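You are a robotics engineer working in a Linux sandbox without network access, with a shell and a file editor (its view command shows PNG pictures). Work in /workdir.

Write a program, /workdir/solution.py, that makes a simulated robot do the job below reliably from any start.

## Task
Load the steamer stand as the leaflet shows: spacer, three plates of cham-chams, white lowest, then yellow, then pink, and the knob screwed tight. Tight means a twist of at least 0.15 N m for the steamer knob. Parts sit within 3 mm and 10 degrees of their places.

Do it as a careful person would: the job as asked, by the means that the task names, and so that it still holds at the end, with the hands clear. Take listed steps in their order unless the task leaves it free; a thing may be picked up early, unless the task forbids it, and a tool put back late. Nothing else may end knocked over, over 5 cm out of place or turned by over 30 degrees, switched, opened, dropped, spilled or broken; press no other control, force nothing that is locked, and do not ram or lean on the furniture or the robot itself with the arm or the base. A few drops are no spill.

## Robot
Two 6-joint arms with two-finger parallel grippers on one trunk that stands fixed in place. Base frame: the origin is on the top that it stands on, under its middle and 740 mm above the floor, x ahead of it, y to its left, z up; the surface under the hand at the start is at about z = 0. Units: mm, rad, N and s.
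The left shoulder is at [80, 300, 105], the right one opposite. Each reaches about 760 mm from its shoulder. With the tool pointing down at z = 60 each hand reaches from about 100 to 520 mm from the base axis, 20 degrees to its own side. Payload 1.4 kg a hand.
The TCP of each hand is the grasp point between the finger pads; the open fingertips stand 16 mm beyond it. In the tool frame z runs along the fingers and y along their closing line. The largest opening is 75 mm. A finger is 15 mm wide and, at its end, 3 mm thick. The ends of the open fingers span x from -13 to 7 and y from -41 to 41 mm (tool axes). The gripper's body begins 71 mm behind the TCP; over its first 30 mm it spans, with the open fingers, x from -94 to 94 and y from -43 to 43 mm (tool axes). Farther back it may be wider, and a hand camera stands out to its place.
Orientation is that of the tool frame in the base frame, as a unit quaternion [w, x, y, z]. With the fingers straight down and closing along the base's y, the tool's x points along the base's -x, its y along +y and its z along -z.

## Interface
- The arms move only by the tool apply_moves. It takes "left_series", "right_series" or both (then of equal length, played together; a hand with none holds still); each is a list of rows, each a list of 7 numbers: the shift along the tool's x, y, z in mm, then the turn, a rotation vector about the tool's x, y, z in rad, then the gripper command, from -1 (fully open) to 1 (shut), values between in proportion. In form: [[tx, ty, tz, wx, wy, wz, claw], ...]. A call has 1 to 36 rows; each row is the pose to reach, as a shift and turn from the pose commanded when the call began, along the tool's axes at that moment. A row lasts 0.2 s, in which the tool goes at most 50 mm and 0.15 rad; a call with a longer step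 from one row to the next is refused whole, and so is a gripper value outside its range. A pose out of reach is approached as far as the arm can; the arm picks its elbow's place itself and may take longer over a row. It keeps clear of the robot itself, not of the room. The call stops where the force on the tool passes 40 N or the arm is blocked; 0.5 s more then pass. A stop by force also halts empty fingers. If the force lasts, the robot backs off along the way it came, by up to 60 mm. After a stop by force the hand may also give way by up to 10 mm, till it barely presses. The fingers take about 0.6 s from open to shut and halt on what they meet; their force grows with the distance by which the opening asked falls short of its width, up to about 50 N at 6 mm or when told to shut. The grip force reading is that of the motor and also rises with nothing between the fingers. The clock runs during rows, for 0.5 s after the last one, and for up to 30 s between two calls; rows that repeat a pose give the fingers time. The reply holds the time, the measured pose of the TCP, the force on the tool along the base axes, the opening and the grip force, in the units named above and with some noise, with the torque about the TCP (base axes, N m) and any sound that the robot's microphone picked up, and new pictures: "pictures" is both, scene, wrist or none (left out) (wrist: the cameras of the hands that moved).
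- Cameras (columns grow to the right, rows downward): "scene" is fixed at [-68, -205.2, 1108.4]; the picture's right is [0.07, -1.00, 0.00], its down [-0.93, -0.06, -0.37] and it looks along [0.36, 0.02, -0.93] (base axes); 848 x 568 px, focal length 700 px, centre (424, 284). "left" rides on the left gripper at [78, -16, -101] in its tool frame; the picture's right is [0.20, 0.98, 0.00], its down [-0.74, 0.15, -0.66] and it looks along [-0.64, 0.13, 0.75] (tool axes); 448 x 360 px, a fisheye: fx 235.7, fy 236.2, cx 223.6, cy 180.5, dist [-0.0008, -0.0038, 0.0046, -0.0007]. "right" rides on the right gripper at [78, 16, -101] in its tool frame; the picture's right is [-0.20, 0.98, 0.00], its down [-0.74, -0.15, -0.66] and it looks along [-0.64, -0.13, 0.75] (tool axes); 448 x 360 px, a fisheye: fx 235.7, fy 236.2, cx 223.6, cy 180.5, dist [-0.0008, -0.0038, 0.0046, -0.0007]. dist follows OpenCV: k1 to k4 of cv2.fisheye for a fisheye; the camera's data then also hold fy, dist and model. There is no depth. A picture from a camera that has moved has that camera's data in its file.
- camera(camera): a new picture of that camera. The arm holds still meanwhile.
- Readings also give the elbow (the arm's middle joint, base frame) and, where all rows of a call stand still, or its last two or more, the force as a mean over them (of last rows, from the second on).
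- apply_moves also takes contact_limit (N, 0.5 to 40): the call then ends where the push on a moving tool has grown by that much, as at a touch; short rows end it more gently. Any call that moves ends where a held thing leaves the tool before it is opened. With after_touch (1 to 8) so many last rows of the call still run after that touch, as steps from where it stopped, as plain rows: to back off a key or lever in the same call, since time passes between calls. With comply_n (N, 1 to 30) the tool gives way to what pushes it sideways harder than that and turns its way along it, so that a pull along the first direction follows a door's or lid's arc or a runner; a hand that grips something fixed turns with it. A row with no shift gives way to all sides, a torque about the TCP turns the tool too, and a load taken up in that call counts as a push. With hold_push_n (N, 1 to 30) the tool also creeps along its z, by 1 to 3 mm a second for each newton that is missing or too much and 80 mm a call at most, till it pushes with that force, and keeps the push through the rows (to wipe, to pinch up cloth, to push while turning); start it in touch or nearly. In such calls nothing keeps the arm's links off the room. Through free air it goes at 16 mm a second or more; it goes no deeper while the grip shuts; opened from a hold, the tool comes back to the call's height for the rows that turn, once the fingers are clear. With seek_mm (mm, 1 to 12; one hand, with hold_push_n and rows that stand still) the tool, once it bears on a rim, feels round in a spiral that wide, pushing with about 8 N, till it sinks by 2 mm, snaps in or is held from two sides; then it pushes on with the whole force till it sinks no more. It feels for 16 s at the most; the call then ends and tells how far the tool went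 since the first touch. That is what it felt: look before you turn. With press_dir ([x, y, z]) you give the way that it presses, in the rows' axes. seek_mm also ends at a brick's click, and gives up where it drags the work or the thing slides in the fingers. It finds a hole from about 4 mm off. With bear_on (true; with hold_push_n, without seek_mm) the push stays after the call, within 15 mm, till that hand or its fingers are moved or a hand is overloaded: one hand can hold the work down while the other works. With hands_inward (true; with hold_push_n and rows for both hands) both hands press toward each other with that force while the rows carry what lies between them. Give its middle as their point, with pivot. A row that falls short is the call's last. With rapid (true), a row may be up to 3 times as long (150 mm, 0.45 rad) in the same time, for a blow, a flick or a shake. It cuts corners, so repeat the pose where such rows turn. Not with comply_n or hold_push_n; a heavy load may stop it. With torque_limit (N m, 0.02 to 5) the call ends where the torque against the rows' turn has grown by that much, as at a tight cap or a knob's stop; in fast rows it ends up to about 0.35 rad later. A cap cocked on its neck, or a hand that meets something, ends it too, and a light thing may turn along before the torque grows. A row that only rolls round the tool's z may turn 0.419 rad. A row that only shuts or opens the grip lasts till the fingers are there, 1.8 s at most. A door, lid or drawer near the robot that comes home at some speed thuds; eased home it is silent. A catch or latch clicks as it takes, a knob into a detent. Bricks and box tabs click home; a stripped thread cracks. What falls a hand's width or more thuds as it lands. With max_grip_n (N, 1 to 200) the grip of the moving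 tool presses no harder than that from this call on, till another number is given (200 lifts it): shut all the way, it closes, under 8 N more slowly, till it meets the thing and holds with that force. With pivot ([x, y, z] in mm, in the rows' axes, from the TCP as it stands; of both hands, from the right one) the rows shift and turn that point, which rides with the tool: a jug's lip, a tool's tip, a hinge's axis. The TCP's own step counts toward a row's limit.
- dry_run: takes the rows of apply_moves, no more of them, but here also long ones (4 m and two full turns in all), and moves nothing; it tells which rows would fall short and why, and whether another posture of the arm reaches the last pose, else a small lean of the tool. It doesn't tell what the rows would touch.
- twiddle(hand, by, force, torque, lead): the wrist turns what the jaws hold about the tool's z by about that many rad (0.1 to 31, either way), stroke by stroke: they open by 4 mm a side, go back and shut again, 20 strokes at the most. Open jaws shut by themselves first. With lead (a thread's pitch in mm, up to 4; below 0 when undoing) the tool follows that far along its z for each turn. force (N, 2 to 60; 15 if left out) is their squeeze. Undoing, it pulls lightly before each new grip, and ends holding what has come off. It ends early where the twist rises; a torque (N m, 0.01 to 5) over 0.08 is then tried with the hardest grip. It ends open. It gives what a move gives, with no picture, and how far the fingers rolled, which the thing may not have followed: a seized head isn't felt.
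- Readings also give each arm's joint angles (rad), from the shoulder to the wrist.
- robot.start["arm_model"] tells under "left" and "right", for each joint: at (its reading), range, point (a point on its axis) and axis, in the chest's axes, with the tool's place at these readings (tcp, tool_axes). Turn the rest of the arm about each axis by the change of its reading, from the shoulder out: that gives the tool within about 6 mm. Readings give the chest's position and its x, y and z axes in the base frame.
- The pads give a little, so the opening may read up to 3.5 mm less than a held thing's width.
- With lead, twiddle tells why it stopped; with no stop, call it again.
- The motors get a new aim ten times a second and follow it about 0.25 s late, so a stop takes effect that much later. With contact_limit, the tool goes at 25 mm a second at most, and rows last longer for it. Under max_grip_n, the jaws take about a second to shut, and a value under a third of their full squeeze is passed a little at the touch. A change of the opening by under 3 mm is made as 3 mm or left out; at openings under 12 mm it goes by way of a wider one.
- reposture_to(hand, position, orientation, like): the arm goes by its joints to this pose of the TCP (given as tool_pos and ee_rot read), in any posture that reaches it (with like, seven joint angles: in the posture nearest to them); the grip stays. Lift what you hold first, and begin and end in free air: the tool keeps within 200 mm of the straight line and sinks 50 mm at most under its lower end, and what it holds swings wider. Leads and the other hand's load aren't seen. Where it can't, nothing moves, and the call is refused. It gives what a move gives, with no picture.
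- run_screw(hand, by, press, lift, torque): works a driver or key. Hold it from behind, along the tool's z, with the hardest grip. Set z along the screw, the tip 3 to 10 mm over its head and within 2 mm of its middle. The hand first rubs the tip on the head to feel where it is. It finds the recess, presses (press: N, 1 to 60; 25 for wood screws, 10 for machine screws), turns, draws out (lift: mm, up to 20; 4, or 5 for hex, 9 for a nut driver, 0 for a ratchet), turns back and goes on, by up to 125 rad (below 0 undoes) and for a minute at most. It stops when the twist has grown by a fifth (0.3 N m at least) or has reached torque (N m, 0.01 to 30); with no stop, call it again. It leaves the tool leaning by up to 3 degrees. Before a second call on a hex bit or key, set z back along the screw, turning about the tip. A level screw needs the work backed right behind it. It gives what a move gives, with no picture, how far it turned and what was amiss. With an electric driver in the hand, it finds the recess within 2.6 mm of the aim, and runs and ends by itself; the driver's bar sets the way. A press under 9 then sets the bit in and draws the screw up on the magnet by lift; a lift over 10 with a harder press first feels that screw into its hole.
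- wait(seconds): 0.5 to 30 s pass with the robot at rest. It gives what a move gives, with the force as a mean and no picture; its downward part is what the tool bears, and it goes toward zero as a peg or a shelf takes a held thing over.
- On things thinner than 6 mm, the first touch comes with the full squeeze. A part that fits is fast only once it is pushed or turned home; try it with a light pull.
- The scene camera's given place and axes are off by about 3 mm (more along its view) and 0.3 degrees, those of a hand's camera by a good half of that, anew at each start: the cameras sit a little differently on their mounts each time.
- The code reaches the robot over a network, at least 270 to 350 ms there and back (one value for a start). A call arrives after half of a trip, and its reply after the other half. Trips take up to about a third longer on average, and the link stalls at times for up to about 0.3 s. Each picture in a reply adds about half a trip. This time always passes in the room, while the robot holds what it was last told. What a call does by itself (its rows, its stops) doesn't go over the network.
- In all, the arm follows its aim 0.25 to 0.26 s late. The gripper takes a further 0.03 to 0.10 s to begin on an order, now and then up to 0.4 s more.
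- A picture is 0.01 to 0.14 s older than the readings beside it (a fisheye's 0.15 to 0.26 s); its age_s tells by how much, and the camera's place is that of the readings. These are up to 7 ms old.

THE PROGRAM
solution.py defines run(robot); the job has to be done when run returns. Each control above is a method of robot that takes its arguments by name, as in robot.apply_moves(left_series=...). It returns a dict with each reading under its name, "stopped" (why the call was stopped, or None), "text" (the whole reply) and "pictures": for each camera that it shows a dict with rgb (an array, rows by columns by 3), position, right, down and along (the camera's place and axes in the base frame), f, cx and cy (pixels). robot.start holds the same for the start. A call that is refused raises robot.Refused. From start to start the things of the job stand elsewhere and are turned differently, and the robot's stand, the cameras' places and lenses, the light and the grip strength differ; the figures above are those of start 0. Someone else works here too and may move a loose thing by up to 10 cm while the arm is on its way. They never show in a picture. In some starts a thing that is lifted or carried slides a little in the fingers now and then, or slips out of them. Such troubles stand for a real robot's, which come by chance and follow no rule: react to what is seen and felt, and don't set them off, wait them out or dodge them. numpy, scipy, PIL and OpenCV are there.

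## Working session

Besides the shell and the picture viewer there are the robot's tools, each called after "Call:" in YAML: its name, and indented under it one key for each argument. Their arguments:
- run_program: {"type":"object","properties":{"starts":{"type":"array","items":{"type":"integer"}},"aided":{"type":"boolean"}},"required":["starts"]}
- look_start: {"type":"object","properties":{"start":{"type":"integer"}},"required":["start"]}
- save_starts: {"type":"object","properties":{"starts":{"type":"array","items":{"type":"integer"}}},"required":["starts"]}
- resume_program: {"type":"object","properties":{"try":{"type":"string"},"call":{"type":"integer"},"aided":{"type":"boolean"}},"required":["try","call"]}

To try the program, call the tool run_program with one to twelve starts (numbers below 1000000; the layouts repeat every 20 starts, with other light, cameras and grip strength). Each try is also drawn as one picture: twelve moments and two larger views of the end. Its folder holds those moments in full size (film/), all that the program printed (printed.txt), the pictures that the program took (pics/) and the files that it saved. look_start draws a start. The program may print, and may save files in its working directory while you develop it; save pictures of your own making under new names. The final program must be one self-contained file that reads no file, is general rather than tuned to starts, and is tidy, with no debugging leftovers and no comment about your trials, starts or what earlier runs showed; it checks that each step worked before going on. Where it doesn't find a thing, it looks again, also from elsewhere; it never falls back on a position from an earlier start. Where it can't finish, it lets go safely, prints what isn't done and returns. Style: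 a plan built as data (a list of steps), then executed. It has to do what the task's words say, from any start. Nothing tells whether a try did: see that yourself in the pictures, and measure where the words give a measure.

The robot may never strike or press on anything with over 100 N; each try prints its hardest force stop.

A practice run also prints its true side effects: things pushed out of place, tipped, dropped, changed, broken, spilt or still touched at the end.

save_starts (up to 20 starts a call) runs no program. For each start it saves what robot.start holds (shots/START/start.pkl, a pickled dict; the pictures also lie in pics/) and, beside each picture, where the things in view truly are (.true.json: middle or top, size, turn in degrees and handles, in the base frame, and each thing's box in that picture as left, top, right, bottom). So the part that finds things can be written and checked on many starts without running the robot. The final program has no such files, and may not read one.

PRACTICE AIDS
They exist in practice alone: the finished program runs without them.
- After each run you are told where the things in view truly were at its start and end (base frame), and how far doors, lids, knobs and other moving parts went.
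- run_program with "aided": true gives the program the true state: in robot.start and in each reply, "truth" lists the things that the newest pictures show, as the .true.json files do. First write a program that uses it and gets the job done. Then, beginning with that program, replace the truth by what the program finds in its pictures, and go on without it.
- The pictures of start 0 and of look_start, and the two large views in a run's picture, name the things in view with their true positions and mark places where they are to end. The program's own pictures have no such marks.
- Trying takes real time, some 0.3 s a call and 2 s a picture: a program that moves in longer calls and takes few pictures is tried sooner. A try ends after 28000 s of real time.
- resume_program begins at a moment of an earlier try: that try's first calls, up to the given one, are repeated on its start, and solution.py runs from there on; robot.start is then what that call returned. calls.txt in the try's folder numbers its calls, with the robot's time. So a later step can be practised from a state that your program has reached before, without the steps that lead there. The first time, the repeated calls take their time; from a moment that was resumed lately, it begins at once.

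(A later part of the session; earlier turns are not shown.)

View /workdir/dev/v/a.png

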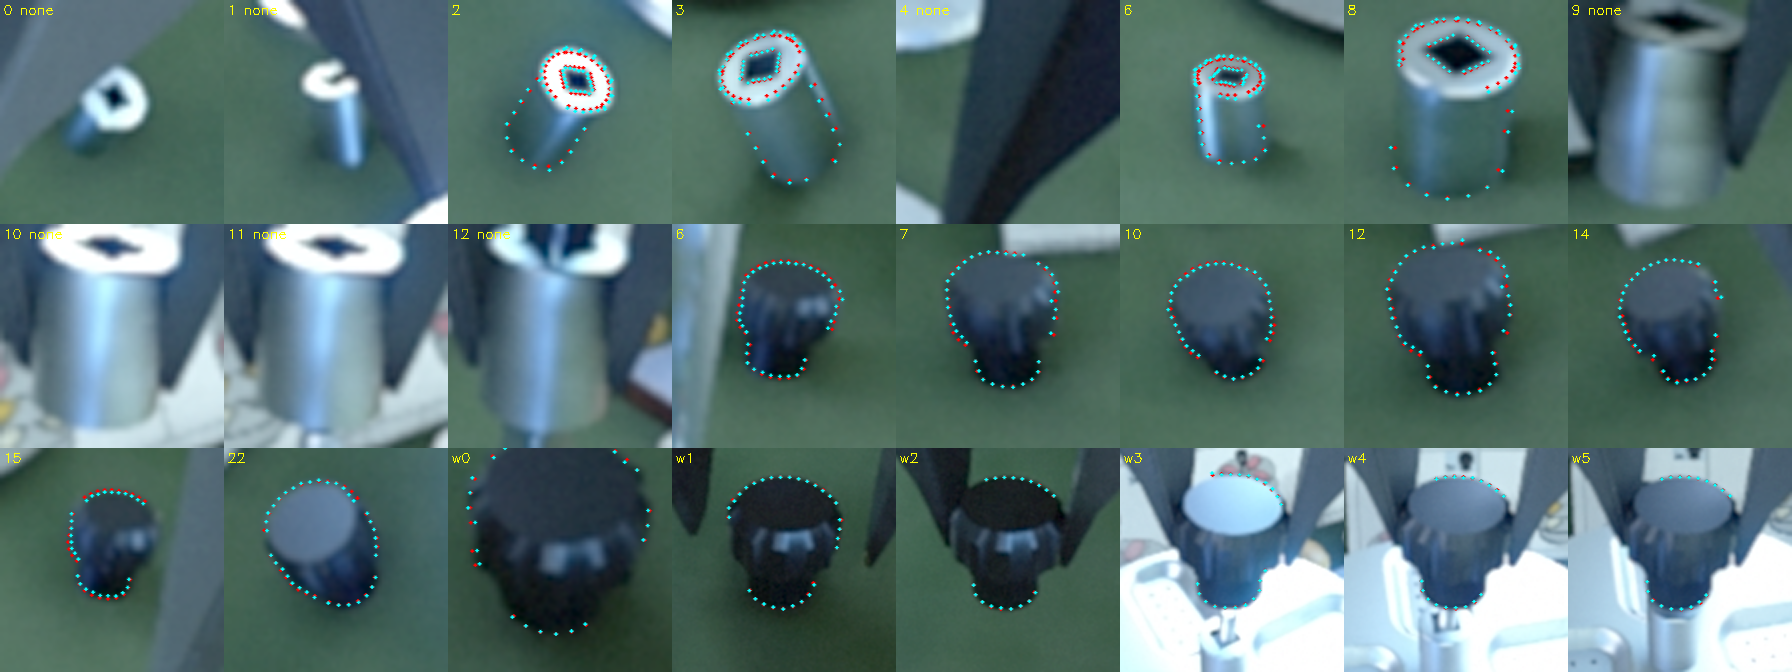

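```bash
cd /workdir/dev; wc -l src/*.py; cat src/a_kin.py src/b_room.py
```

```text
  189 src/a_kin.py
  124 src/b_room.py
  313 src/c_arm.py
  180 src/d_view.py
  193 src/e_parts.py
   53 src/g_choose.py
 1052 total
import copy
import itertools
import math

import cv2
import numpy as np
from scipy import ndimage
from scipy.optimize import least_squares
from scipy.sparse.csgraph import dijkstra
from scipy.spatial.transform import Rotation

rad = np.radians
norm = np.linalg.norm
UP = np.array([0.0, 0.0, 1.0])
QUARTER = math.pi / 2


class Setback(Exception):
    """A step did not work, but may at another attempt."""


class Stuck(Exception):
    """The job cannot be carried on."""


# ---------------------------------------------------------------- poses (most take arrays of them)

def rot(vector):
    return cv2.Rodrigues(np.asarray(vector, float))[0]


def rotvec(matrix):
    return Rotation.from_matrix(matrix).as_rotvec()


def spin(axis, angle):
    R = np.zeros(np.shape(angle) + (3, 3))
    i, j = (axis + 1) % 3, (axis + 2) % 3
    R[..., axis, axis] = 1
    R[..., i, i] = R[..., j, j] = np.cos(angle)
    R[..., j, i] = np.sin(angle)
    R[..., i, j] = -R[..., j, i]
    return R


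def pose(position=(0, 0, 0), axes=np.eye(3)):
    T = np.zeros(np.broadcast_shapes(np.shape(position)[:-1], axes.shape[:-2]) + (4, 4))
    T[..., :3, :3], T[..., :3, 3], T[..., 3, 3] = axes, position, 1
    return T


def inverse(T):
    back = np.swapaxes(T[..., :3, :3], -1, -2)
    return pose(-(back @ T[..., :3, 3:])[..., 0], back)


def carry(T, points):
    return np.asarray(points, float) @ np.swapaxes(T[..., :3, :3], -1, -2) + (
        T[:3, 3] if T.ndim == 2 else T[..., None, :3, 3])


def shifted(T, by):
    return pose(T[..., :3, 3] + by, T[..., :3, :3])


def upright(position, yaw=0.0):
    return pose(position, spin(2, yaw))


def nudged(T, by):
    """T shifted by by[:3] and turned about its own origin by the rotation vector by[3:]."""
    return pose(T[:3, 3] + by[:3], rot(by[3:]) @ T[:3, :3])


def difference(A, B):
    """The nudge that takes B to A."""
    return np.r_[A[:3, 3] - B[:3, 3], rotvec(A[:3, :3] @ B[:3, :3].T)]


def yaw_of(T):
    return math.atan2(T[1, 0], T[0, 0])


def lean_of(T):
    return math.acos(np.clip(T[2, 2], -1, 1))


def wrap(angle, period=2 * math.pi):
    return (angle + period / 2) % period - period / 2


def flat(angle):
    return np.stack([np.cos(angle), np.sin(angle), 0.0 * angle], -1)


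def unit(vectors):
    return vectors / (norm(vectors, axis=-1, keepdims=True) + 1e-12)


def gap(a, b):
    return norm(np.asarray(a)[..., :2] - np.asarray(b)[..., :2], axis=-1)


def grid(*values):
    return np.array(list(itertools.product(*values)), float)


def circle(radius, height, count):
    outward = flat(np.arange(count) * 2 * math.pi / count)
    return radius * outward + height * UP, outward


def hand_axes(heading, tilt, bank=0.0):
    """Fingers down, tipped toward `heading` by `tilt`; the closing line dips by `bank`."""
    return spin(2, heading) @ spin(0, bank) @ spin(1, -tilt) @ np.diag([-1.0, 1.0, -1.0])


# ---------------------------------------------------------------- the arm's geometry

FOOT = {"left": np.array([60.0, 300.0, 105.0]), "right": np.array([60.0, -300.0, 105.0])}
LINKS = np.array([[20, 0, 0], [0, 0, 264], [245, 0, 60], [73.9, 0, 0], [0, 0, 0], [166.4, 0, -44]])
AXES = (2, 1, 1, 1, 2, 0)
FLANGE = np.array([[0, 0, 1], [0, 1, 0], [-1, 0, 0]], float)
LOWEST = np.array([-2.5, -1.45, -1.02, -1.5, -1.5, -2.03])
HIGHEST = np.array([2.5, 2.0, 1.40, 1.52, 1.5, 2.03])


def chain(foot, q):
    """The tool's pose, and each joint's place and axis."""
    p, R = np.broadcast_to(foot[:3, 3], q.shape[:-1] + (3,)), foot[:3, :3]
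    places, axes = [], []
    for k, (axis, link) in enumerate(zip(AXES, LINKS)):
        R = R @ spin(axis, q[..., k])
        places.append(p)
        axes.append(R[..., axis])
        p = p + R @ link
    return pose(p, R @ FLANGE), np.stack(places, -2), np.stack(axes, -2)


def joints_for(foot, T):
    """Joint angles with the elbow up; NaN where the arm is too short."""
    T = inverse(foot) @ T
    wrist = T[..., :3, 3] - LINKS[5, 0] * T[..., :3, 2] + LINKS[5, 2] * T[..., :3, 0]
    swing = np.arctan2(wrist[..., 1], wrist[..., 0])
    M = spin(2, -swing) @ T[..., :3, :3] @ FLANGE.T
    pitch = wrap(np.arctan2(-M[..., 2, 0], M[..., 0, 0]) - QUARTER) + QUARTER
    out = np.hypot(wrist[..., 0], wrist[..., 1]) - LINKS[0, 0] - LINKS[3, 0] * np.cos(pitch)
    high = wrist[..., 2] + LINKS[3, 0] * np.sin(pitch)
    upper, fore, span = LINKS[1, 2], norm(LINKS[2]), np.hypot(out, high)
    span = np.where((span > 30) & (span < upper + fore), span, np.nan)
    shoulder = np.arctan2(out, high) - np.arccos((upper**2 + span**2 - fore**2) / (2 * upper * span))
    elbow = (math.pi - np.arccos((upper**2 + fore**2 - span**2) / (2 * upper * fore))
             - math.atan2(LINKS[2, 0], LINKS[2, 2]))
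    return np.stack([swing, shoulder, elbow, pitch - shoulder - elbow,
                     np.arcsin(np.clip(M[..., 1, 0], -1, 1)), np.arctan2(-M[..., 1, 2], M[..., 1, 1])], -1)


def gravity_torques(q, load):
    """What each joint bears (N m), with `load` kg at the tool."""
    T, places, axes = chain(np.eye(4), q)
    masses = np.array([0, 1.47, 0.98, 0.47, 0.40, 0.55, load])
    centres = np.array([places[0], (places[1] + places[2]) / 2, (places[2] + places[3]) / 2,
                        0.3 * places[3] + 0.7 * places[4], places[4] + 15 * T[:3, 2],
                        places[4] + 85 * T[:3, 2] + 4 * T[:3, 0], T[:3, 3]])
    beyond = np.cumsum(masses[::-1])[::-1][:6, None]
    moment = np.cumsum((masses[:, None] * centres)[::-1], axis=0)[::-1][:6] - beyond * places
    return 9.81e-3 * (axes[:, 1] * moment[:, 0] - axes[:, 0] * moment[:, 1])


def hand_spheres(side, opening):
    """The gripper and its camera as spheres (x, y, z, radius) in the tool frame."""
    spheres, outward = [], -1 if side == "left" else 1
    for z in (14.5, 10.5, 5.5, 0, -8, -18, -30, -42):
        r = np.interp(z, (-50, -5, 16), (15, 3.5, 1.4))
        back, front = -6 - 1.27 * (16 - z) + 1.3 * r, 7.5 - r
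        spare = np.interp(z, (-40, 5), (4, 0))
        for x in np.linspace(back, front, 2 + int((front - back) / max(1.8 * r, 5))):
            spheres += [(x, sign * (opening / 2 + r), z, r + spare) for sign in (1, -1)]
    spheres += [(x, y, -72, 21) for x in (-78, -55, -31, -8) for y in (-28, 0, 28)]
    spheres += [(-44, 0, z, 37) for z in (-105, -135, -166)]
    spheres += [(x, outward * 0.13 * (x + 44), -113, 13) for x in (0, 15, 30, 45, 60)]
    return np.array(spheres + [(85, outward * 17, -109, 23)])


def link_spheres(places):
    """The upper arm, forearm and wrist as spheres: their centres and radii."""
    along = np.array([[1, 0.5], [1, 0.75], [1, 1], [2, 0.25], [2, 0.5], [2, 0.75], [2, 1], [3, 0.5]])
    k, share = along[:, 0].astype(int), along[:, 1:]
    return places[..., k, :] * (1 - share) + places[..., k + 1, :] * share, np.full(len(k), 45.0)


# ---------------------------------------------------------------- the things and the room

PLATE_RIM, PLATE_TOP, POCKET_FLOOR, POCKET_OUT, HUB_HEIGHT = 80.0, 10.2, 3.2, 46.0, 40.0
BASE_RIM, BASE_TOP, ROD_HALF, ROD_TOP, STUD_TOP = 60.0, 12.0, 4.0, 152.0, 168.0
SLEEVE_RADIUS, SPACER_HEIGHT, BORE_HALF = 9.0, 24.0, 4.2
KNOB_RADIUS, KNOB_HEIGHT = 16.0, 32.0
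SWEET_HALVES = np.array([23.0, 12.0, 10.0])
BOARD_HALF, BOARD_TOP = 118.0, 12.0

# Each kind as cylinders (radius, bottom, top) about its own z; a cham-cham is a capsule about its x.
CYLINDERS = {
    "stand": [(BASE_RIM, 0, 9), (5.7, 0, STUD_TOP)],
    "plate": [(PLATE_RIM, 0, PLATE_TOP), (SLEEVE_RADIUS, 0, HUB_HEIGHT)],
    "tray": [(PLATE_RIM, 0, POCKET_FLOOR - 2), (SLEEVE_RADIUS, 0, HUB_HEIGHT)],
    "spacer": [(SLEEVE_RADIUS, 0, SPACER_HEIGHT)],
    "knob": [(KNOB_RADIUS, 0, KNOB_HEIGHT)],
}


def turned(*rings):
    """Points on a round part, from rings of (radius, height)."""
    return np.vstack([circle(radius, height, 36)[0] for radius, height in rings])


def sweet_cloud():
    """Points on a cham-cham, a blunt ellipsoid."""
    along, around = grid(np.linspace(-QUARTER, QUARTER, 29), np.arange(28) * math.pi / 14).T
    way = np.c_[np.sin(along), np.cos(along) * np.cos(around), np.cos(along) * np.sin(around)]
    return way / norm(np.c_[way[:, 0], norm(way[:, 1:], 2.3, axis=1)], 2.5, axis=1)[:, None] * SWEET_HALVES


CLOUDS = {
    "sweet": sweet_cloud(),
    "spacer": turned((SLEEVE_RADIUS, 0), (SLEEVE_RADIUS, SPACER_HEIGHT)),
    "knob": turned((15.5, 15.5), (15.5, 29), (13, KNOB_HEIGHT)),
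    "neck": turned((9.5, 0), (9.5, 15.5)),
    "plate": turned((PLATE_RIM, PLATE_TOP), (SLEEVE_RADIUS, HUB_HEIGHT)),
}


def outside(across, along):
    """Signed distance from a corner, given the distances from its two sides."""
    return np.hypot(np.maximum(across, 0), np.maximum(along, 0)) + np.minimum(np.maximum(across, along), 0)


class Landmark:
    """A place where a plate or the stand rests for a while; sightings of it calibrate the arms."""

    def __init__(self, T, height):
        self.place, self.height = np.array([T[0, 3], T[1, 3], yaw_of(T)]), height

    @property
    def T(self):
        return upright([*self.place[:2], self.height], self.place[2])


class Thing:
    def __init__(self, kind, T, colour=None):
        self.kind, self.colour, self.T = kind, colour, T
        self.mark = None
        self.fitted = False

    def __str__(self):
        return f"{self.colour} cham-cham" if self.colour else self.kind

    @property
    def at(self):
        return self.T[:3, 3]

    def distance(self, points):
        x, y, z = np.moveaxis(carry(inverse(self.T), points), -1, 0)
        if self.kind == "sweet":
            return np.sqrt(np.maximum(np.abs(x) - 11, 0)**2 + y**2 + (1.15 * z)**2) - 12
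        if self.kind == "board":
            return outside(outside(np.abs(x) - BOARD_HALF, np.abs(y) - BOARD_HALF), z - BOARD_TOP)
        out, shape = np.hypot(x, y), CYLINDERS["tray" if self.kind == "plate" and self.fitted else self.kind]
        return np.min([outside(out - r, np.maximum(low - z, z - high)) for r, low, high in shape], 0)

    def spheres(self):
        if self.kind == "sweet":
            return np.array([(x, 0, 0, 11) for x in (-12, 0, 12)], float)
        r, low, high = CYLINDERS[self.kind][-1]
        core = [(0, 0, z, r + 1) for z in np.arange(low + r, high, r)]
        r, low, high = CYLINDERS[self.kind][0]
        disc = [(*(out * flat(a))[:2], high / 2, 7) for out in np.arange(r - 6, 20, -18)
                for a in np.linspace(0, 2 * math.pi, int(out / 2.5), endpoint=False)]
        return np.array(core + disc, float)


class Room:
    """What the arms must keep clear of: the things, the walls, and whatever else is on the table."""

    CELL, CORNER, SHAPE = 5.0, np.array([-150.0, -1000.0]), (200, 420)

    def __init__(self):
        self.things, self.arms = [], []
        self.left_wall, self.back_wall = 420.0, 740.0
        self.heights = np.zeros(self.SHAPE)

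    def all(self, kind, colour=None):
        return [t for t in self.things if t.kind == kind and colour in (None, t.colour)]

    def one(self, kind):
        return next(iter(self.all(kind)), None)

    def cells(self, points):
        index = np.round((points[..., :2] - self.CORNER) / self.CELL).astype(int)
        return tuple(np.clip(index[..., k], 0, self.SHAPE[k] - 1) for k in (0, 1))

    def clearance(self, points, radii, skip=(), floor=0.0):
        """The least gap between each set of spheres and the room."""
        x, y, z = np.moveaxis(points, -1, 0)
        free = np.minimum(z - floor, np.minimum(self.left_wall - y, self.back_wall - x))
        free = np.minimum(free, np.hypot(x, y) - 55)
        ground = self.heights[self.cells(points)]
        free = np.minimum(free, np.where(ground > 0, (z - ground) * np.where(ground > 50, 0.5, 1), 99))
        low, high = points.reshape(-1, 3).min(0), points.reshape(-1, 3).max(0)
        for thing in self.things:
            reach = 80 + {"board": 170, "stand": 170, "plate": 80}.get(thing.kind, 32)
            if thing not in skip and (thing.at > low - reach).all() and (thing.at < high + reach).all():
                free = np.minimum(free, thing.distance(points))
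        return (free - radii).min(-1)
```

```bash
cd /workdir/dev; cat src/c_arm.py
```

```text
# ---------------------------------------------------------------- an arm

# How an arm differs from its readings: joint zeros, shift and tilt of its foot, shift and turn of its
# camera, and the flex per N m of the four joints that bear weight. What is usual, and how far it strays.
ZERO, FOOT_SHIFT, FOOT_TILT, EYE_SHIFT, EYE_TURN, FLEX = (
    slice(a, b) for a, b in ((0, 6), (6, 9), (9, 11), (11, 14), (14, 17), (17, 21)))
USUAL = np.r_[np.zeros(6), 0, 0, -2, rad([0, -0.9]), np.zeros(6), rad([0.065, 0.1, 0.3, 0.5])]
STRAY = np.r_[rad([0.7, 0.7, 0.9, 3, 2, 4]), 15, 10, 6, rad([0.3, 0.4]), 1.5, 1.5, 1.5, rad([0.15] * 3),
              rad([0.02, 0.06, 0.12, 0.2])]
SWING_PLAY, WRIST_PLAY, DEAD_BAND = rad(0.125), rad(0.07), rad(0.45)
MASS = {"plate": 0.1, "stand": 0.3}
WIDEST, TRAVEL_FLOOR, TRAVEL_GAP = 75.0, 36.0, 10.0
JOINT_REACH = np.array([400, 350, 300, 200, 170, 110.0])


def camera_of(picture):
    u, _, vt = np.linalg.svd(np.array([picture["right"], picture["down"], picture["along"]], float).T)
    return pose(picture["position"], u @ vt)


def eased(count):
    """Shares of a way that start and end gently."""
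    t = np.arange(1, count + 1) / count
    return t - 0.12 * np.sin(2 * math.pi * t)


class Arm:
    """Moves one arm. Poses and joint angles are the true ones, as far as the calibration knows them."""

    def __init__(self, robot, side, room):
        self.robot, self.side, self.room = robot, side, room
        self.errors, self.trim = USUAL.copy(), np.zeros(6)
        self.held, self.hold = None, None
        self.width, self.squeeze = WIDEST, 200
        self.rng = np.random.default_rng(0)
        self.note(robot.start)
        self.aim, self.swing = self.read, self.motors[0]
        self.first_motors = self.motors
        self.told_eye = inverse(self.read) @ camera_of(robot.start["pictures"][side])

    # -- from readings to the truth and back

    def note(self, reply):
        w, x, y, z = reply[f"{self.side}_ee_rot"]
        self.reply, self.opening = reply, reply[f"{self.side}_opening"]
        self.read = pose(reply[f"{self.side}_tool_pos"], Rotation.from_quat([x, y, z, w]).as_matrix())
        self.motors = joints_for(pose(FOOT[self.side]), self.read)

    @property
    def foot(self):
        return pose(FOOT[self.side] + self.errors[FOOT_SHIFT], rot([*self.errors[FOOT_TILT], 0]))

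    @property
    def eye(self):
        return nudged(self.told_eye, np.r_[self.errors[EYE_SHIFT], self.errors[EYE_TURN]])

    @property
    def load(self):
        return MASS.get(self.held.kind, 0.02) if self.held else 0.0

    @property
    def state(self):
        return self.motors, np.clip(self.swing - self.motors[0], -SWING_PLAY, SWING_PLAY), self.load

    def give(self, q, load):
        """By how much the links lie beyond the motors' readings, and the torques that cause it."""
        torques = gravity_torques(q, load)
        give = self.errors[ZERO].copy()
        give[1:5] += self.errors[FLEX] * torques[1:5]
        give[3:5] += WRIST_PLAY * np.tanh(torques[3:5] / 0.05)
        return give, torques

    def joints(self, motors, slack, load):
        give, torques = self.give(motors + self.errors[ZERO], load)
        return motors + give + np.eye(6)[0] * slack, torques

    @property
    def q(self):
        return self.joints(*self.state)[0]

    @property
    def T(self):
        return chain(self.foot, self.q)[0]

    def reach(self, T):
        return joints_for(self.foot, T)

    def leeway(self, q):
        """How far the joints are from their limits; negative where they can't get there."""
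        zero = self.errors[ZERO]
        least = np.minimum(q - LOWEST - np.maximum(zero, 0), HIGHEST + np.minimum(zero + 0.02, zero) - q)
        return np.nan_to_num(np.minimum(least, HIGHEST + 0.03 - q).min(-1), nan=-1.0)

    # -- keeping clear

    def spheres(self, q, opening, cargo=None):
        T, places, _ = chain(self.foot, q)
        hand = hand_spheres(self.side, opening)
        if cargo:
            shape = cargo[0].spheres()
            hand = np.vstack([hand, np.c_[carry(cargo[1], shape[:, :3]), shape[:, 3]]])
        links, radii = link_spheres(places)
        return np.concatenate([carry(T, hand[:, :3]), links], -2), np.r_[hand[:, 3], radii]

    def clearance(self, q, opening=None, skip=(), floor=0.0, cargo=None):
        """The least gap to the room, the other arm and the arm's own foot; -99 where out of reach."""
        q = np.atleast_2d(q)
        free, valid = np.full(len(q), -99.0), self.leeway(q) > 0
        if not valid.any():
            return free
        points, radii = self.spheres(q[valid], self.opening if opening is None else opening, cargo)
        least = self.room.clearance(points, radii, (*skip, self.held), floor)
        for arm in self.room.arms:
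            count = len(radii) - 8 * (arm is self)
            post = outside(gap(points[:, :count], FOOT[arm.side]) - 45, points[:, :count, 2] - 150)
            least = np.minimum(least, (post - radii[:count]).min(-1))
            if arm is not self:
                theirs, sizes = arm.spheres(arm.q, arm.opening)
                mine, theirs, sizes = radii > 6, theirs[sizes > 12], sizes[sizes > 12] + 15
                apart = norm(points[:, mine, None] - theirs, axis=-1) - radii[mine, None] - sizes
                least = np.minimum(least, apart.min((1, 2)))
        free[valid] = least
        return free

    def travel_clearance(self, q):
        return self.clearance(q, floor=TRAVEL_FLOOR, cargo=self.held and (self.held, self.hold))

    def route(self, goal):
        """Joint angles to pass through on a clear way to the goal (a lazy road map)."""
        start = self.q
        start = np.where(self.leeway(start) > 0, start, self.inside(start))
        ends = self.travel_clearance(np.array([start, goal]))
        for count in (0, 120, 400):
            share = np.clip(self.rng.uniform(-0.8, 1.8, (count, 1)) + self.rng.normal(0, 0.25, (count, 6)), 0, 1)
            lift = self.rng.random((count, 1)) * (self.rng.random((count, 6)) * [1, -0.9, -0.9, 1, 0, 0]
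                                                  - [0.5, 0, -0.2, 0.5, 0, 0])
            nodes = self.inside(start + share * (goal - start) + lift * (1 + count / 400))
            nodes = np.vstack([start, goal, nodes[self.travel_clearance(nodes) > TRAVEL_GAP + 3]])
            lengths = norm((nodes[:, None] - nodes) * JOINT_REACH, axis=-1) + 30
            passed = set()
            for _ in range(300):
                before = dijkstra(lengths, indices=1, return_predecessors=True)[1]
                if before[0] < 0:
                    break
                way = [0]
                while way[-1] != 1:
                    way.append(before[way[-1]])
                for a, b in zip(way, way[1:]):
                    if (a, b) not in passed:
                        t = np.linspace(0, 1, 2 + int(lengths[a, b] / 12))
                        q = nodes[a] + t[:, None] * (nodes[b] - nodes[a])
                        from_ends = norm((q[:, None] - nodes[:2]) * JOINT_REACH, axis=-1)
                        needed = np.minimum((ends - 1.5 + 0.1 * from_ends).min(1), TRAVEL_GAP)
                        if (self.travel_clearance(q) < needed).any():
                            lengths[a, b] = lengths[b, a] = 0
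                            break
                        passed.add((a, b))
                else:
                    return nodes[way]
        raise Setback(f"no clear way for the {self.side} arm")

    def inside(self, q):
        zero = self.errors[ZERO]
        return np.clip(q, LOWEST + np.maximum(zero, 0) + 0.005, HIGHEST + np.minimum(zero, 0.03) - 0.005)

    # -- moving

    def send(self, path, widths=None, **options):
        """Play true joint angles, a row each. Tells whether all of them were reached."""
        motors = np.array([q - self.give(q, self.load)[0] + self.trim for q in path])
        return self.send_aims(list(chain(pose(FOOT[self.side]), motors)[0]), widths, **options)

    def send_aims(self, aims, widths=None, **options):
        widths = np.full(len(aims), self.width) if widths is None else widths
        steps, last = [], self.aim
        for aim, width in zip(aims, widths):
            step = difference(aim, last)
            count = 1 + int(max(norm(step[:3]) / 48, norm(step[3:]) / 0.145))
            steps += [(nudged(last, step * (k + 1) / count), width) for k in range(count)]
            last = aim
        for first in range(0, len(steps), 36):
            part, back = steps[first:first + 36], inverse(self.aim)
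            rows = [[*difference(back @ aim, np.eye(4)).tolist(), float(1 - 2 * width / WIDEST)] for aim, width in part]
            reply = self.robot.apply_moves(**{f"{self.side}_series": rows}, max_grip_n=self.squeeze, **options)
            self.note(reply)
            self.aim, self.width = part[-1]
            cut_short = reply["stopped"] or "out of reach" in reply["text"]
            if cut_short:
                self.aim, self.trim = self.read, np.zeros(6)
            else:
                for swing in joints_for(pose(FOOT[self.side]), np.array([aim for aim, _ in part]))[:, 0]:
                    self.swing = np.clip(self.swing, swing - SWING_PLAY - DEAD_BAND, swing + SWING_PLAY + DEAD_BAND)
            self.swing = self.motors[0] + self.state[1]
            if cut_short:
                return False
        return True

    def travel(self, T, pace=1.0):
        goal = self.reach(T)
        if self.leeway(goal) < 0:
            raise Setback(f"a pose is out of the {self.side} arm's reach")
        way, path = self.route(goal), []
        for a, b in zip(way, way[1:]):
            tools = chain(self.foot, a + np.linspace(0, 1, 9)[:, None] * (b - a))[0]
            steps = np.abs([[norm(d[:3]) / 27, norm(d[3:]) / 0.082] for d in map(difference, tools[1:], tools)])
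            path += list(a + eased(2 + int(8 * steps.max() / pace))[:, None] * (b - a))
        self.trim = np.zeros(6)
        if not self.send(path):
            raise Setback(f"the {self.side} arm was held up on its way")

    def line(self, start, end, step):
        change = difference(end, start)
        count = 1 + int(max(norm(change[:3]), norm(change[3:]) * 150) / step)
        return self.reach(np.array([nudged(start, change * share) for share in eased(count)]))

    def slide(self, T, step=8.0, start=None, **options):
        """Go straight to T, by about `step` mm a row."""
        path = self.line(self.T if start is None else start, T, step)
        if np.isnan(path).any():
            raise Setback(f"a straight move is out of the {self.side} arm's reach")
        return self.send(path, **options)

    def settle(self, T, within=0.5, tries=6):
        """Trim the command until the hand is truly at T. Returns the shift that is left."""
        goal = self.reach(T)
        for attempt in range(tries + 1):
            miss = difference(T, self.T)
            if attempt == tries or np.isnan(goal).any() or norm(miss * [1, 1, 0.5, 40, 40, 25]) < within * 1.15:
                break
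            self.trim = np.clip(self.trim + 0.9 * (goal - self.q), -0.03, 0.03)
            self.send([goal])
        return miss[:3]

    def grip(self, width, squeeze=None, rows=2):
        """Set the opening (mm); with 0 the fingers shut on what is there with `squeeze` N."""
        self.squeeze = squeeze or self.squeeze
        self.send_aims([self.aim] * rows, [width] * rows)
        return self.opening

    def look(self):
        self.send_aims([self.aim], pictures="wrist")
        picture = self.reply["pictures"][self.side]
        axes = camera_of(picture)[:3, :3] @ self.told_eye[:3, :3].T
        self.motors = joints_for(pose(FOOT[self.side]), pose(self.read[:3, 3], axes))
        return View(picture, self)


# ---------------------------------------------------------------- calibration

class Calibration:
    """Fits both arms' errors and the landmarks' places to all sightings so far."""

    def __init__(self, arms):
        self.arms, self.sightings = arms, []

    def add(self, view, mark, T, spread):
        """`view` showed the landmark at T, with that covariance."""
        spread = spread + np.diag(np.r_[0.3, 0.3, 0.3, rad([0.15, 0.15, 0.15])]**2)
        self.sightings.append((view.arm, view.state, mark, inverse(view.T) @ T,
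                               np.linalg.cholesky(np.linalg.inv(spread)).T))

    @staticmethod
    def slopes(arm, state, seen=None):
        """Where a pose in the arm's camera (else its tool) lies, and how that changes with each error."""
        q, torques = arm.joints(*state)
        tool, places, axes = chain(arm.foot, q)
        T = tool if seen is None else tool @ arm.eye @ seen

        def turning(about, point):
            return np.c_[np.cross(about, T[:3, 3] - point), about].T

        J = np.zeros((6, len(USUAL)))
        J[:, ZERO] = turning(axes, places)
        J[:, FLEX] = J[:, 1:5] * torques[1:5]
        J[:3, FOOT_SHIFT] = np.eye(3)
        J[:, FOOT_TILT] = turning(np.eye(3)[:2], places[0])
        if seen is not None:
            J[:3, EYE_SHIFT] = tool[:3, :3]
            J[:, EYE_TURN] = turning(tool[:3, :3].T, (tool @ arm.eye)[:3, 3])
        return T, J

    def priors(self, arm):
        """Errors are near the usual, and small in the tool's place where the arm began."""
        T, J = self.slopes(arm, (arm.first_motors, 0.0, 0.0))
        off = T[:3, 3] - chain(pose(FOOT[arm.side]), arm.first_motors)[0][:3, 3]
        return np.r_[(arm.errors - USUAL) / STRAY, off / 2.5], np.vstack([np.diag(1 / STRAY), J[:3] / 2.5])

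    def solve(self, rounds=3):
        marks = list(dict.fromkeys(sighting[2] for sighting in self.sightings))
        n = len(USUAL)
        column = {arm: np.arange(n) + n * k for k, arm in enumerate(self.arms)}
        column |= {mark: np.arange(3) + n * len(self.arms) + 3 * k for k, mark in enumerate(marks)}
        size = n * len(self.arms) + 3 * len(marks)
        for done in range(rounds):
            blocks = [(*self.priors(arm), column[arm]) for arm in self.arms]
            for arm, state, mark, seen, weight in self.sightings:
                T, J = self.slopes(arm, state, seen)
                T = T @ upright((0, 0, 0), -QUARTER * round((yaw_of(T) - mark.place[2]) / QUARTER))
                miss = weight @ difference(T, mark.T)
                trust = 1 / math.sqrt(1 + (norm(miss) / (4 if done else 30))**2)
                blocks.append((trust * miss, trust * weight @ np.c_[J, -np.eye(6)[:, [0, 1, 5]]],
                               np.r_[column[arm], column[mark]]))
            normal, pull = 1e-6 * np.eye(size), np.zeros(size)
            for miss, J, columns in blocks:
                normal[np.ix_(columns, columns)] += J.T @ J
                pull[columns] -= J.T @ miss
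            step = np.linalg.solve(normal, pull)
            for arm in self.arms:
                arm.errors += step[column[arm]]
            for mark in marks:
                mark.place += step[column[mark]]
```

```bash
cd /workdir/dev; cat src/d_view.py
```

```text
# ---------------------------------------------------------------- pictures

FINGER = np.array([(8, -1, 17), (-8, -1, 17), (8, 4, 17), (9, 7, -5), (9, 30, -50), (9, 0, -55),
                   (-90, 1, -48), (-90, 30, -48)], float)


def blur(image, sigma):
    return cv2.GaussianBlur(image, (0, 0), sigma)


class View:
    """A picture from a hand's camera, and where it was taken from."""

    def __init__(self, picture, arm):
        self.lens, self.arm, self.state = picture, arm, arm.state
        self.rgb = picture["rgb"].astype("float32")
        self.soft = blur(self.rgb, 0.6)
        self.logs = np.log(self.soft + 10)
        smooth = np.log(blur(self.rgb, 1.0) + 6)
        self.green = smooth[..., 1] - np.maximum(smooth[..., 0], (smooth[..., 0] + smooth[..., 2]) / 2)
        self.tints = np.dstack([self.logs[..., 1], 2 * self.green])
        bright = np.log(self.rgb.mean(2) + 8)
        self.specks = blur(bright, 1.8) - blur(bright, 0.8)
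        self.update()
        self.free = self.past_the_hand(arm.opening)

    def update(self):
        """Take up the newest calibration."""
        self.tool = chain(self.arm.foot, self.arm.joints(*self.state)[0])[0]
        self.T = self.tool @ self.arm.eye
        self.at = self.T[:3, 3]

    def past_the_hand(self, opening):
        rows, columns = np.indices(self.green.shape)
        free = (np.hypot(columns - self.lens["cx"], rows - self.lens["cy"]) < 245).astype("uint8")
        parts = [(FINGER + (0, opening / 2, 0)) * (1, sign, 1) for sign in (1, -1)]
        parts.append(grid((-90, 9), (-opening / 2 - 32, opening / 2 + 32), (-46, -140)))
        for part in parts:
            self.hide(free, carry(self.tool, part))
        return cv2.erode(free, np.ones((7, 7), "uint8"), borderValue=0)

    def hide(self, mask, corners):
        share = np.linspace(0, 1, 8)[:, None, None, None]
        points = (corners[:, None] * share + corners * (1 - share)).reshape(-1, 3)
        cv2.fillConvexPoly(mask, cv2.convexHull(self.project(points).astype("int32")), 0)

    def without(self, things):
        """The same view with these things masked out."""
        view = copy.copy(self)
        view.free = self.free.copy()
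        for thing in things:
            cloud = carry(thing.T, CLOUDS[thing.kind] * 1.12)
            cv2.fillConvexPoly(view.free, cv2.convexHull(self.project(cloud).astype("int32")), 0)
        return view

    def bend(self, angle):
        k, square = self.lens["dist"], angle**2
        return 1 + square * (k[0] + square * (k[1] + square * (k[2] + square * k[3])))

    def project(self, points):
        X, lens = (points - self.at) @ self.T[:3, :3], self.lens
        out = np.hypot(X[..., 0], X[..., 1]) + 1e-9
        angle = np.minimum(np.arctan2(out, X[..., 2]), 1.5)
        return (lens["cx"], lens["cy"]) + X[..., :2] * (angle * self.bend(angle) / out)[..., None] * (lens["f"], lens["fy"])

    def rays(self, uv):
        lens = self.lens
        offset = (uv - (lens["cx"], lens["cy"])) / (lens["f"], lens["fy"])
        angle = norm(offset, axis=-1, keepdims=True)
        angle = angle / self.bend(angle)
        return np.concatenate([unit(offset) * np.sin(angle), np.cos(angle)], -1) @ self.T[:3, :3].T

    def on_level(self, uv, height):
        rays = self.rays(uv)
        return self.at + rays * (height - self.at[2]) / np.minimum(rays[..., 2:], -1e-3)

    def pick(self, image, uv, order=1):
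        if image.ndim == 3:
            return np.stack([self.pick(image[..., k], uv, order) for k in range(image.shape[2])], -1)
        return ndimage.map_coordinates(image, [uv[..., 1], uv[..., 0]], order=order, mode="nearest")

    def shows(self, uv):
        return self.pick(self.free, uv, 0) > 0

    def overhead(self, points, steepest=25):
        """The pixels of points on the table, and which of them show from at least that many degrees above."""
        uv = self.project(points)
        return uv, self.shows(uv) & (unit(self.at - points)[..., 2] > math.sin(rad(steepest)))

    def across(self, points, along, outward):
        """The pixels of points on a contour, and its normals in the picture."""
        uv = self.project(points)
        normal = unit((self.project(points + 0.1 * along) - uv)[:, ::-1] * (1, -1))
        return uv, normal * np.sign(((self.project(points + 0.1 * outward) - uv) * normal).sum(1))[:, None]

    def edges(self, image, uv, normal, width, sign):
        """The steepest rise (sign 1), fall (-1) or change (0) within `width` px along each normal."""
        steps = np.arange(-width - 0.5, width + 0.6, 0.5)
        profile = self.pick(image, uv[:, None] + normal[:, None] * steps[:, None])
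        slope = profile[:, 2:] - profile[:, :-2]
        slope = sign * slope if sign else norm(np.atleast_3d(slope), axis=2)
        best, row = slope[:, 1:-1].argmax(1) + 1, np.arange(len(uv))
        a, b, c = (slope[row, best + k] for k in (-1, 0, 1))
        found = uv + normal * (steps[best + 1] + 0.25 * np.clip((a - c) / np.minimum(a - 2 * b + c, -1e-9), -2, 2))[:, None]
        return found, b * ((b >= a) & (b >= c) & self.shows(found))

    def spots(self, uv, width):
        """The darkest speck within `width` px of each pixel."""
        steps = np.arange(-width, width + 0.01, 0.125)
        around = grid(steps, steps)
        depth = self.pick(self.specks, uv[:, None] + around, 3)
        best = around[depth.argmax(1)]
        return uv + best, depth.max(1) * (np.abs(best).max(1) < width - 0.1) * self.shows(uv)


class Fit:
    """A pose fitted to features, each a point of the thing that should lie on a line in the picture."""

    def __init__(self, T, features, view, widths, stray, swell=0.3, noise=0.5):
        """features(view, T, width) gives named groups of (points, normals, pixels, 1 on an outline else 0).
        `stray` is how far the guess T may be off; outlines may all lie `swell` px farther out or in."""
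        guess, firmness, swell = T, np.diag(np.r_[stray, swell]**-2.0), 0.0
        for width in widths:
            groups = features(view, T, width)
            X, normal, uv = (np.concatenate([group[k] for group in groups.values()]) for k in range(3))
            names = np.concatenate([[name] * len(group[0]) for name, group in groups.items()])
            outer = np.concatenate([[group[3]] * len(group[0]) for group in groups.values()])
            for _ in range(4):
                near = np.array([T] + [nudged(T, step) for step in np.eye(6) * 1e-4])
                misses = ((view.project(carry(near, X)) - uv) * normal).sum(-1)
                miss, J = misses[0] + swell * outer, np.c_[(misses[1:] - misses[0]).T * 1e4, outer]
                weight = 1 / (1 + (miss / max(0.5, width / 4))**2) / noise**2
                spread = np.linalg.inv(J.T @ (weight[:, None] * J) + firmness)
                step = -spread @ (J.T @ (weight * miss) + firmness @ np.r_[difference(T, guess), swell])
                T, swell = nudged(T, step[:6]), swell + step[6]
        self.T, self.at, self.spread, self.swell, self.turn_known = T, T[:3, 3], spread[:6, :6], swell, True
        self.met = {name: int((np.abs(miss[np.flatnonzero(names.astype(str) == name)]) < 0.8).sum()) for name in groups}

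    def turn_unknown(self):
        self.spread[5, 5], self.turn_known = 100.0, False
        return self


def fourfold(points):
    return np.vstack([points @ spin(2, k * QUARTER).T for k in range(4)])


def level_edge(view, T, shape, image, width, sign, least, outline=0):
    """Features on an edge that runs level in the thing's own frame."""
    X, outward = shape
    uv, normal = view.across(carry(T, X), np.cross(UP, outward) @ T[:3, :3].T, outward @ T[:3, :3].T)
    found, strength = view.edges(image, uv, normal, width, sign)
    keep = strength > least
    return X[keep], normal[keep], found[keep], outline


def silhouette(view, T, cloud, count, image, width, sign, least):
    """Features on the outline of a convex cloud."""
    X, uv, normal = outline(view, T, cloud, count)
    found, strength = view.edges(image, uv, normal, width, sign)
    keep = strength > least
    return X[keep], normal[keep], found[keep], 1


def loose(shift, height, lean, yaw=10.0):
    return np.array([shift, shift, height, lean, lean, yaw])


def outline(view, T, cloud, count):
    """Points on the silhouette of a convex cloud: in its own frame, as pixels, and the normals there."""
    uv = view.project(carry(T, cloud))
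    ring = cv2.convexHull(uv.astype("float32"), returnPoints=False)[:, 0]
    ring = np.r_[ring, ring[0]]
    sides = np.diff(uv[ring], axis=0)
    run = np.r_[0, np.cumsum(norm(sides, axis=1))]
    at = (np.arange(count) + 0.5) * run[-1] / count
    X = np.column_stack([np.interp(at, run, values) for values in cloud[ring].T])
    return X, view.project(carry(T, X)), unit(sides[np.searchsorted(run, at) - 1, ::-1] * (1, -1))
```

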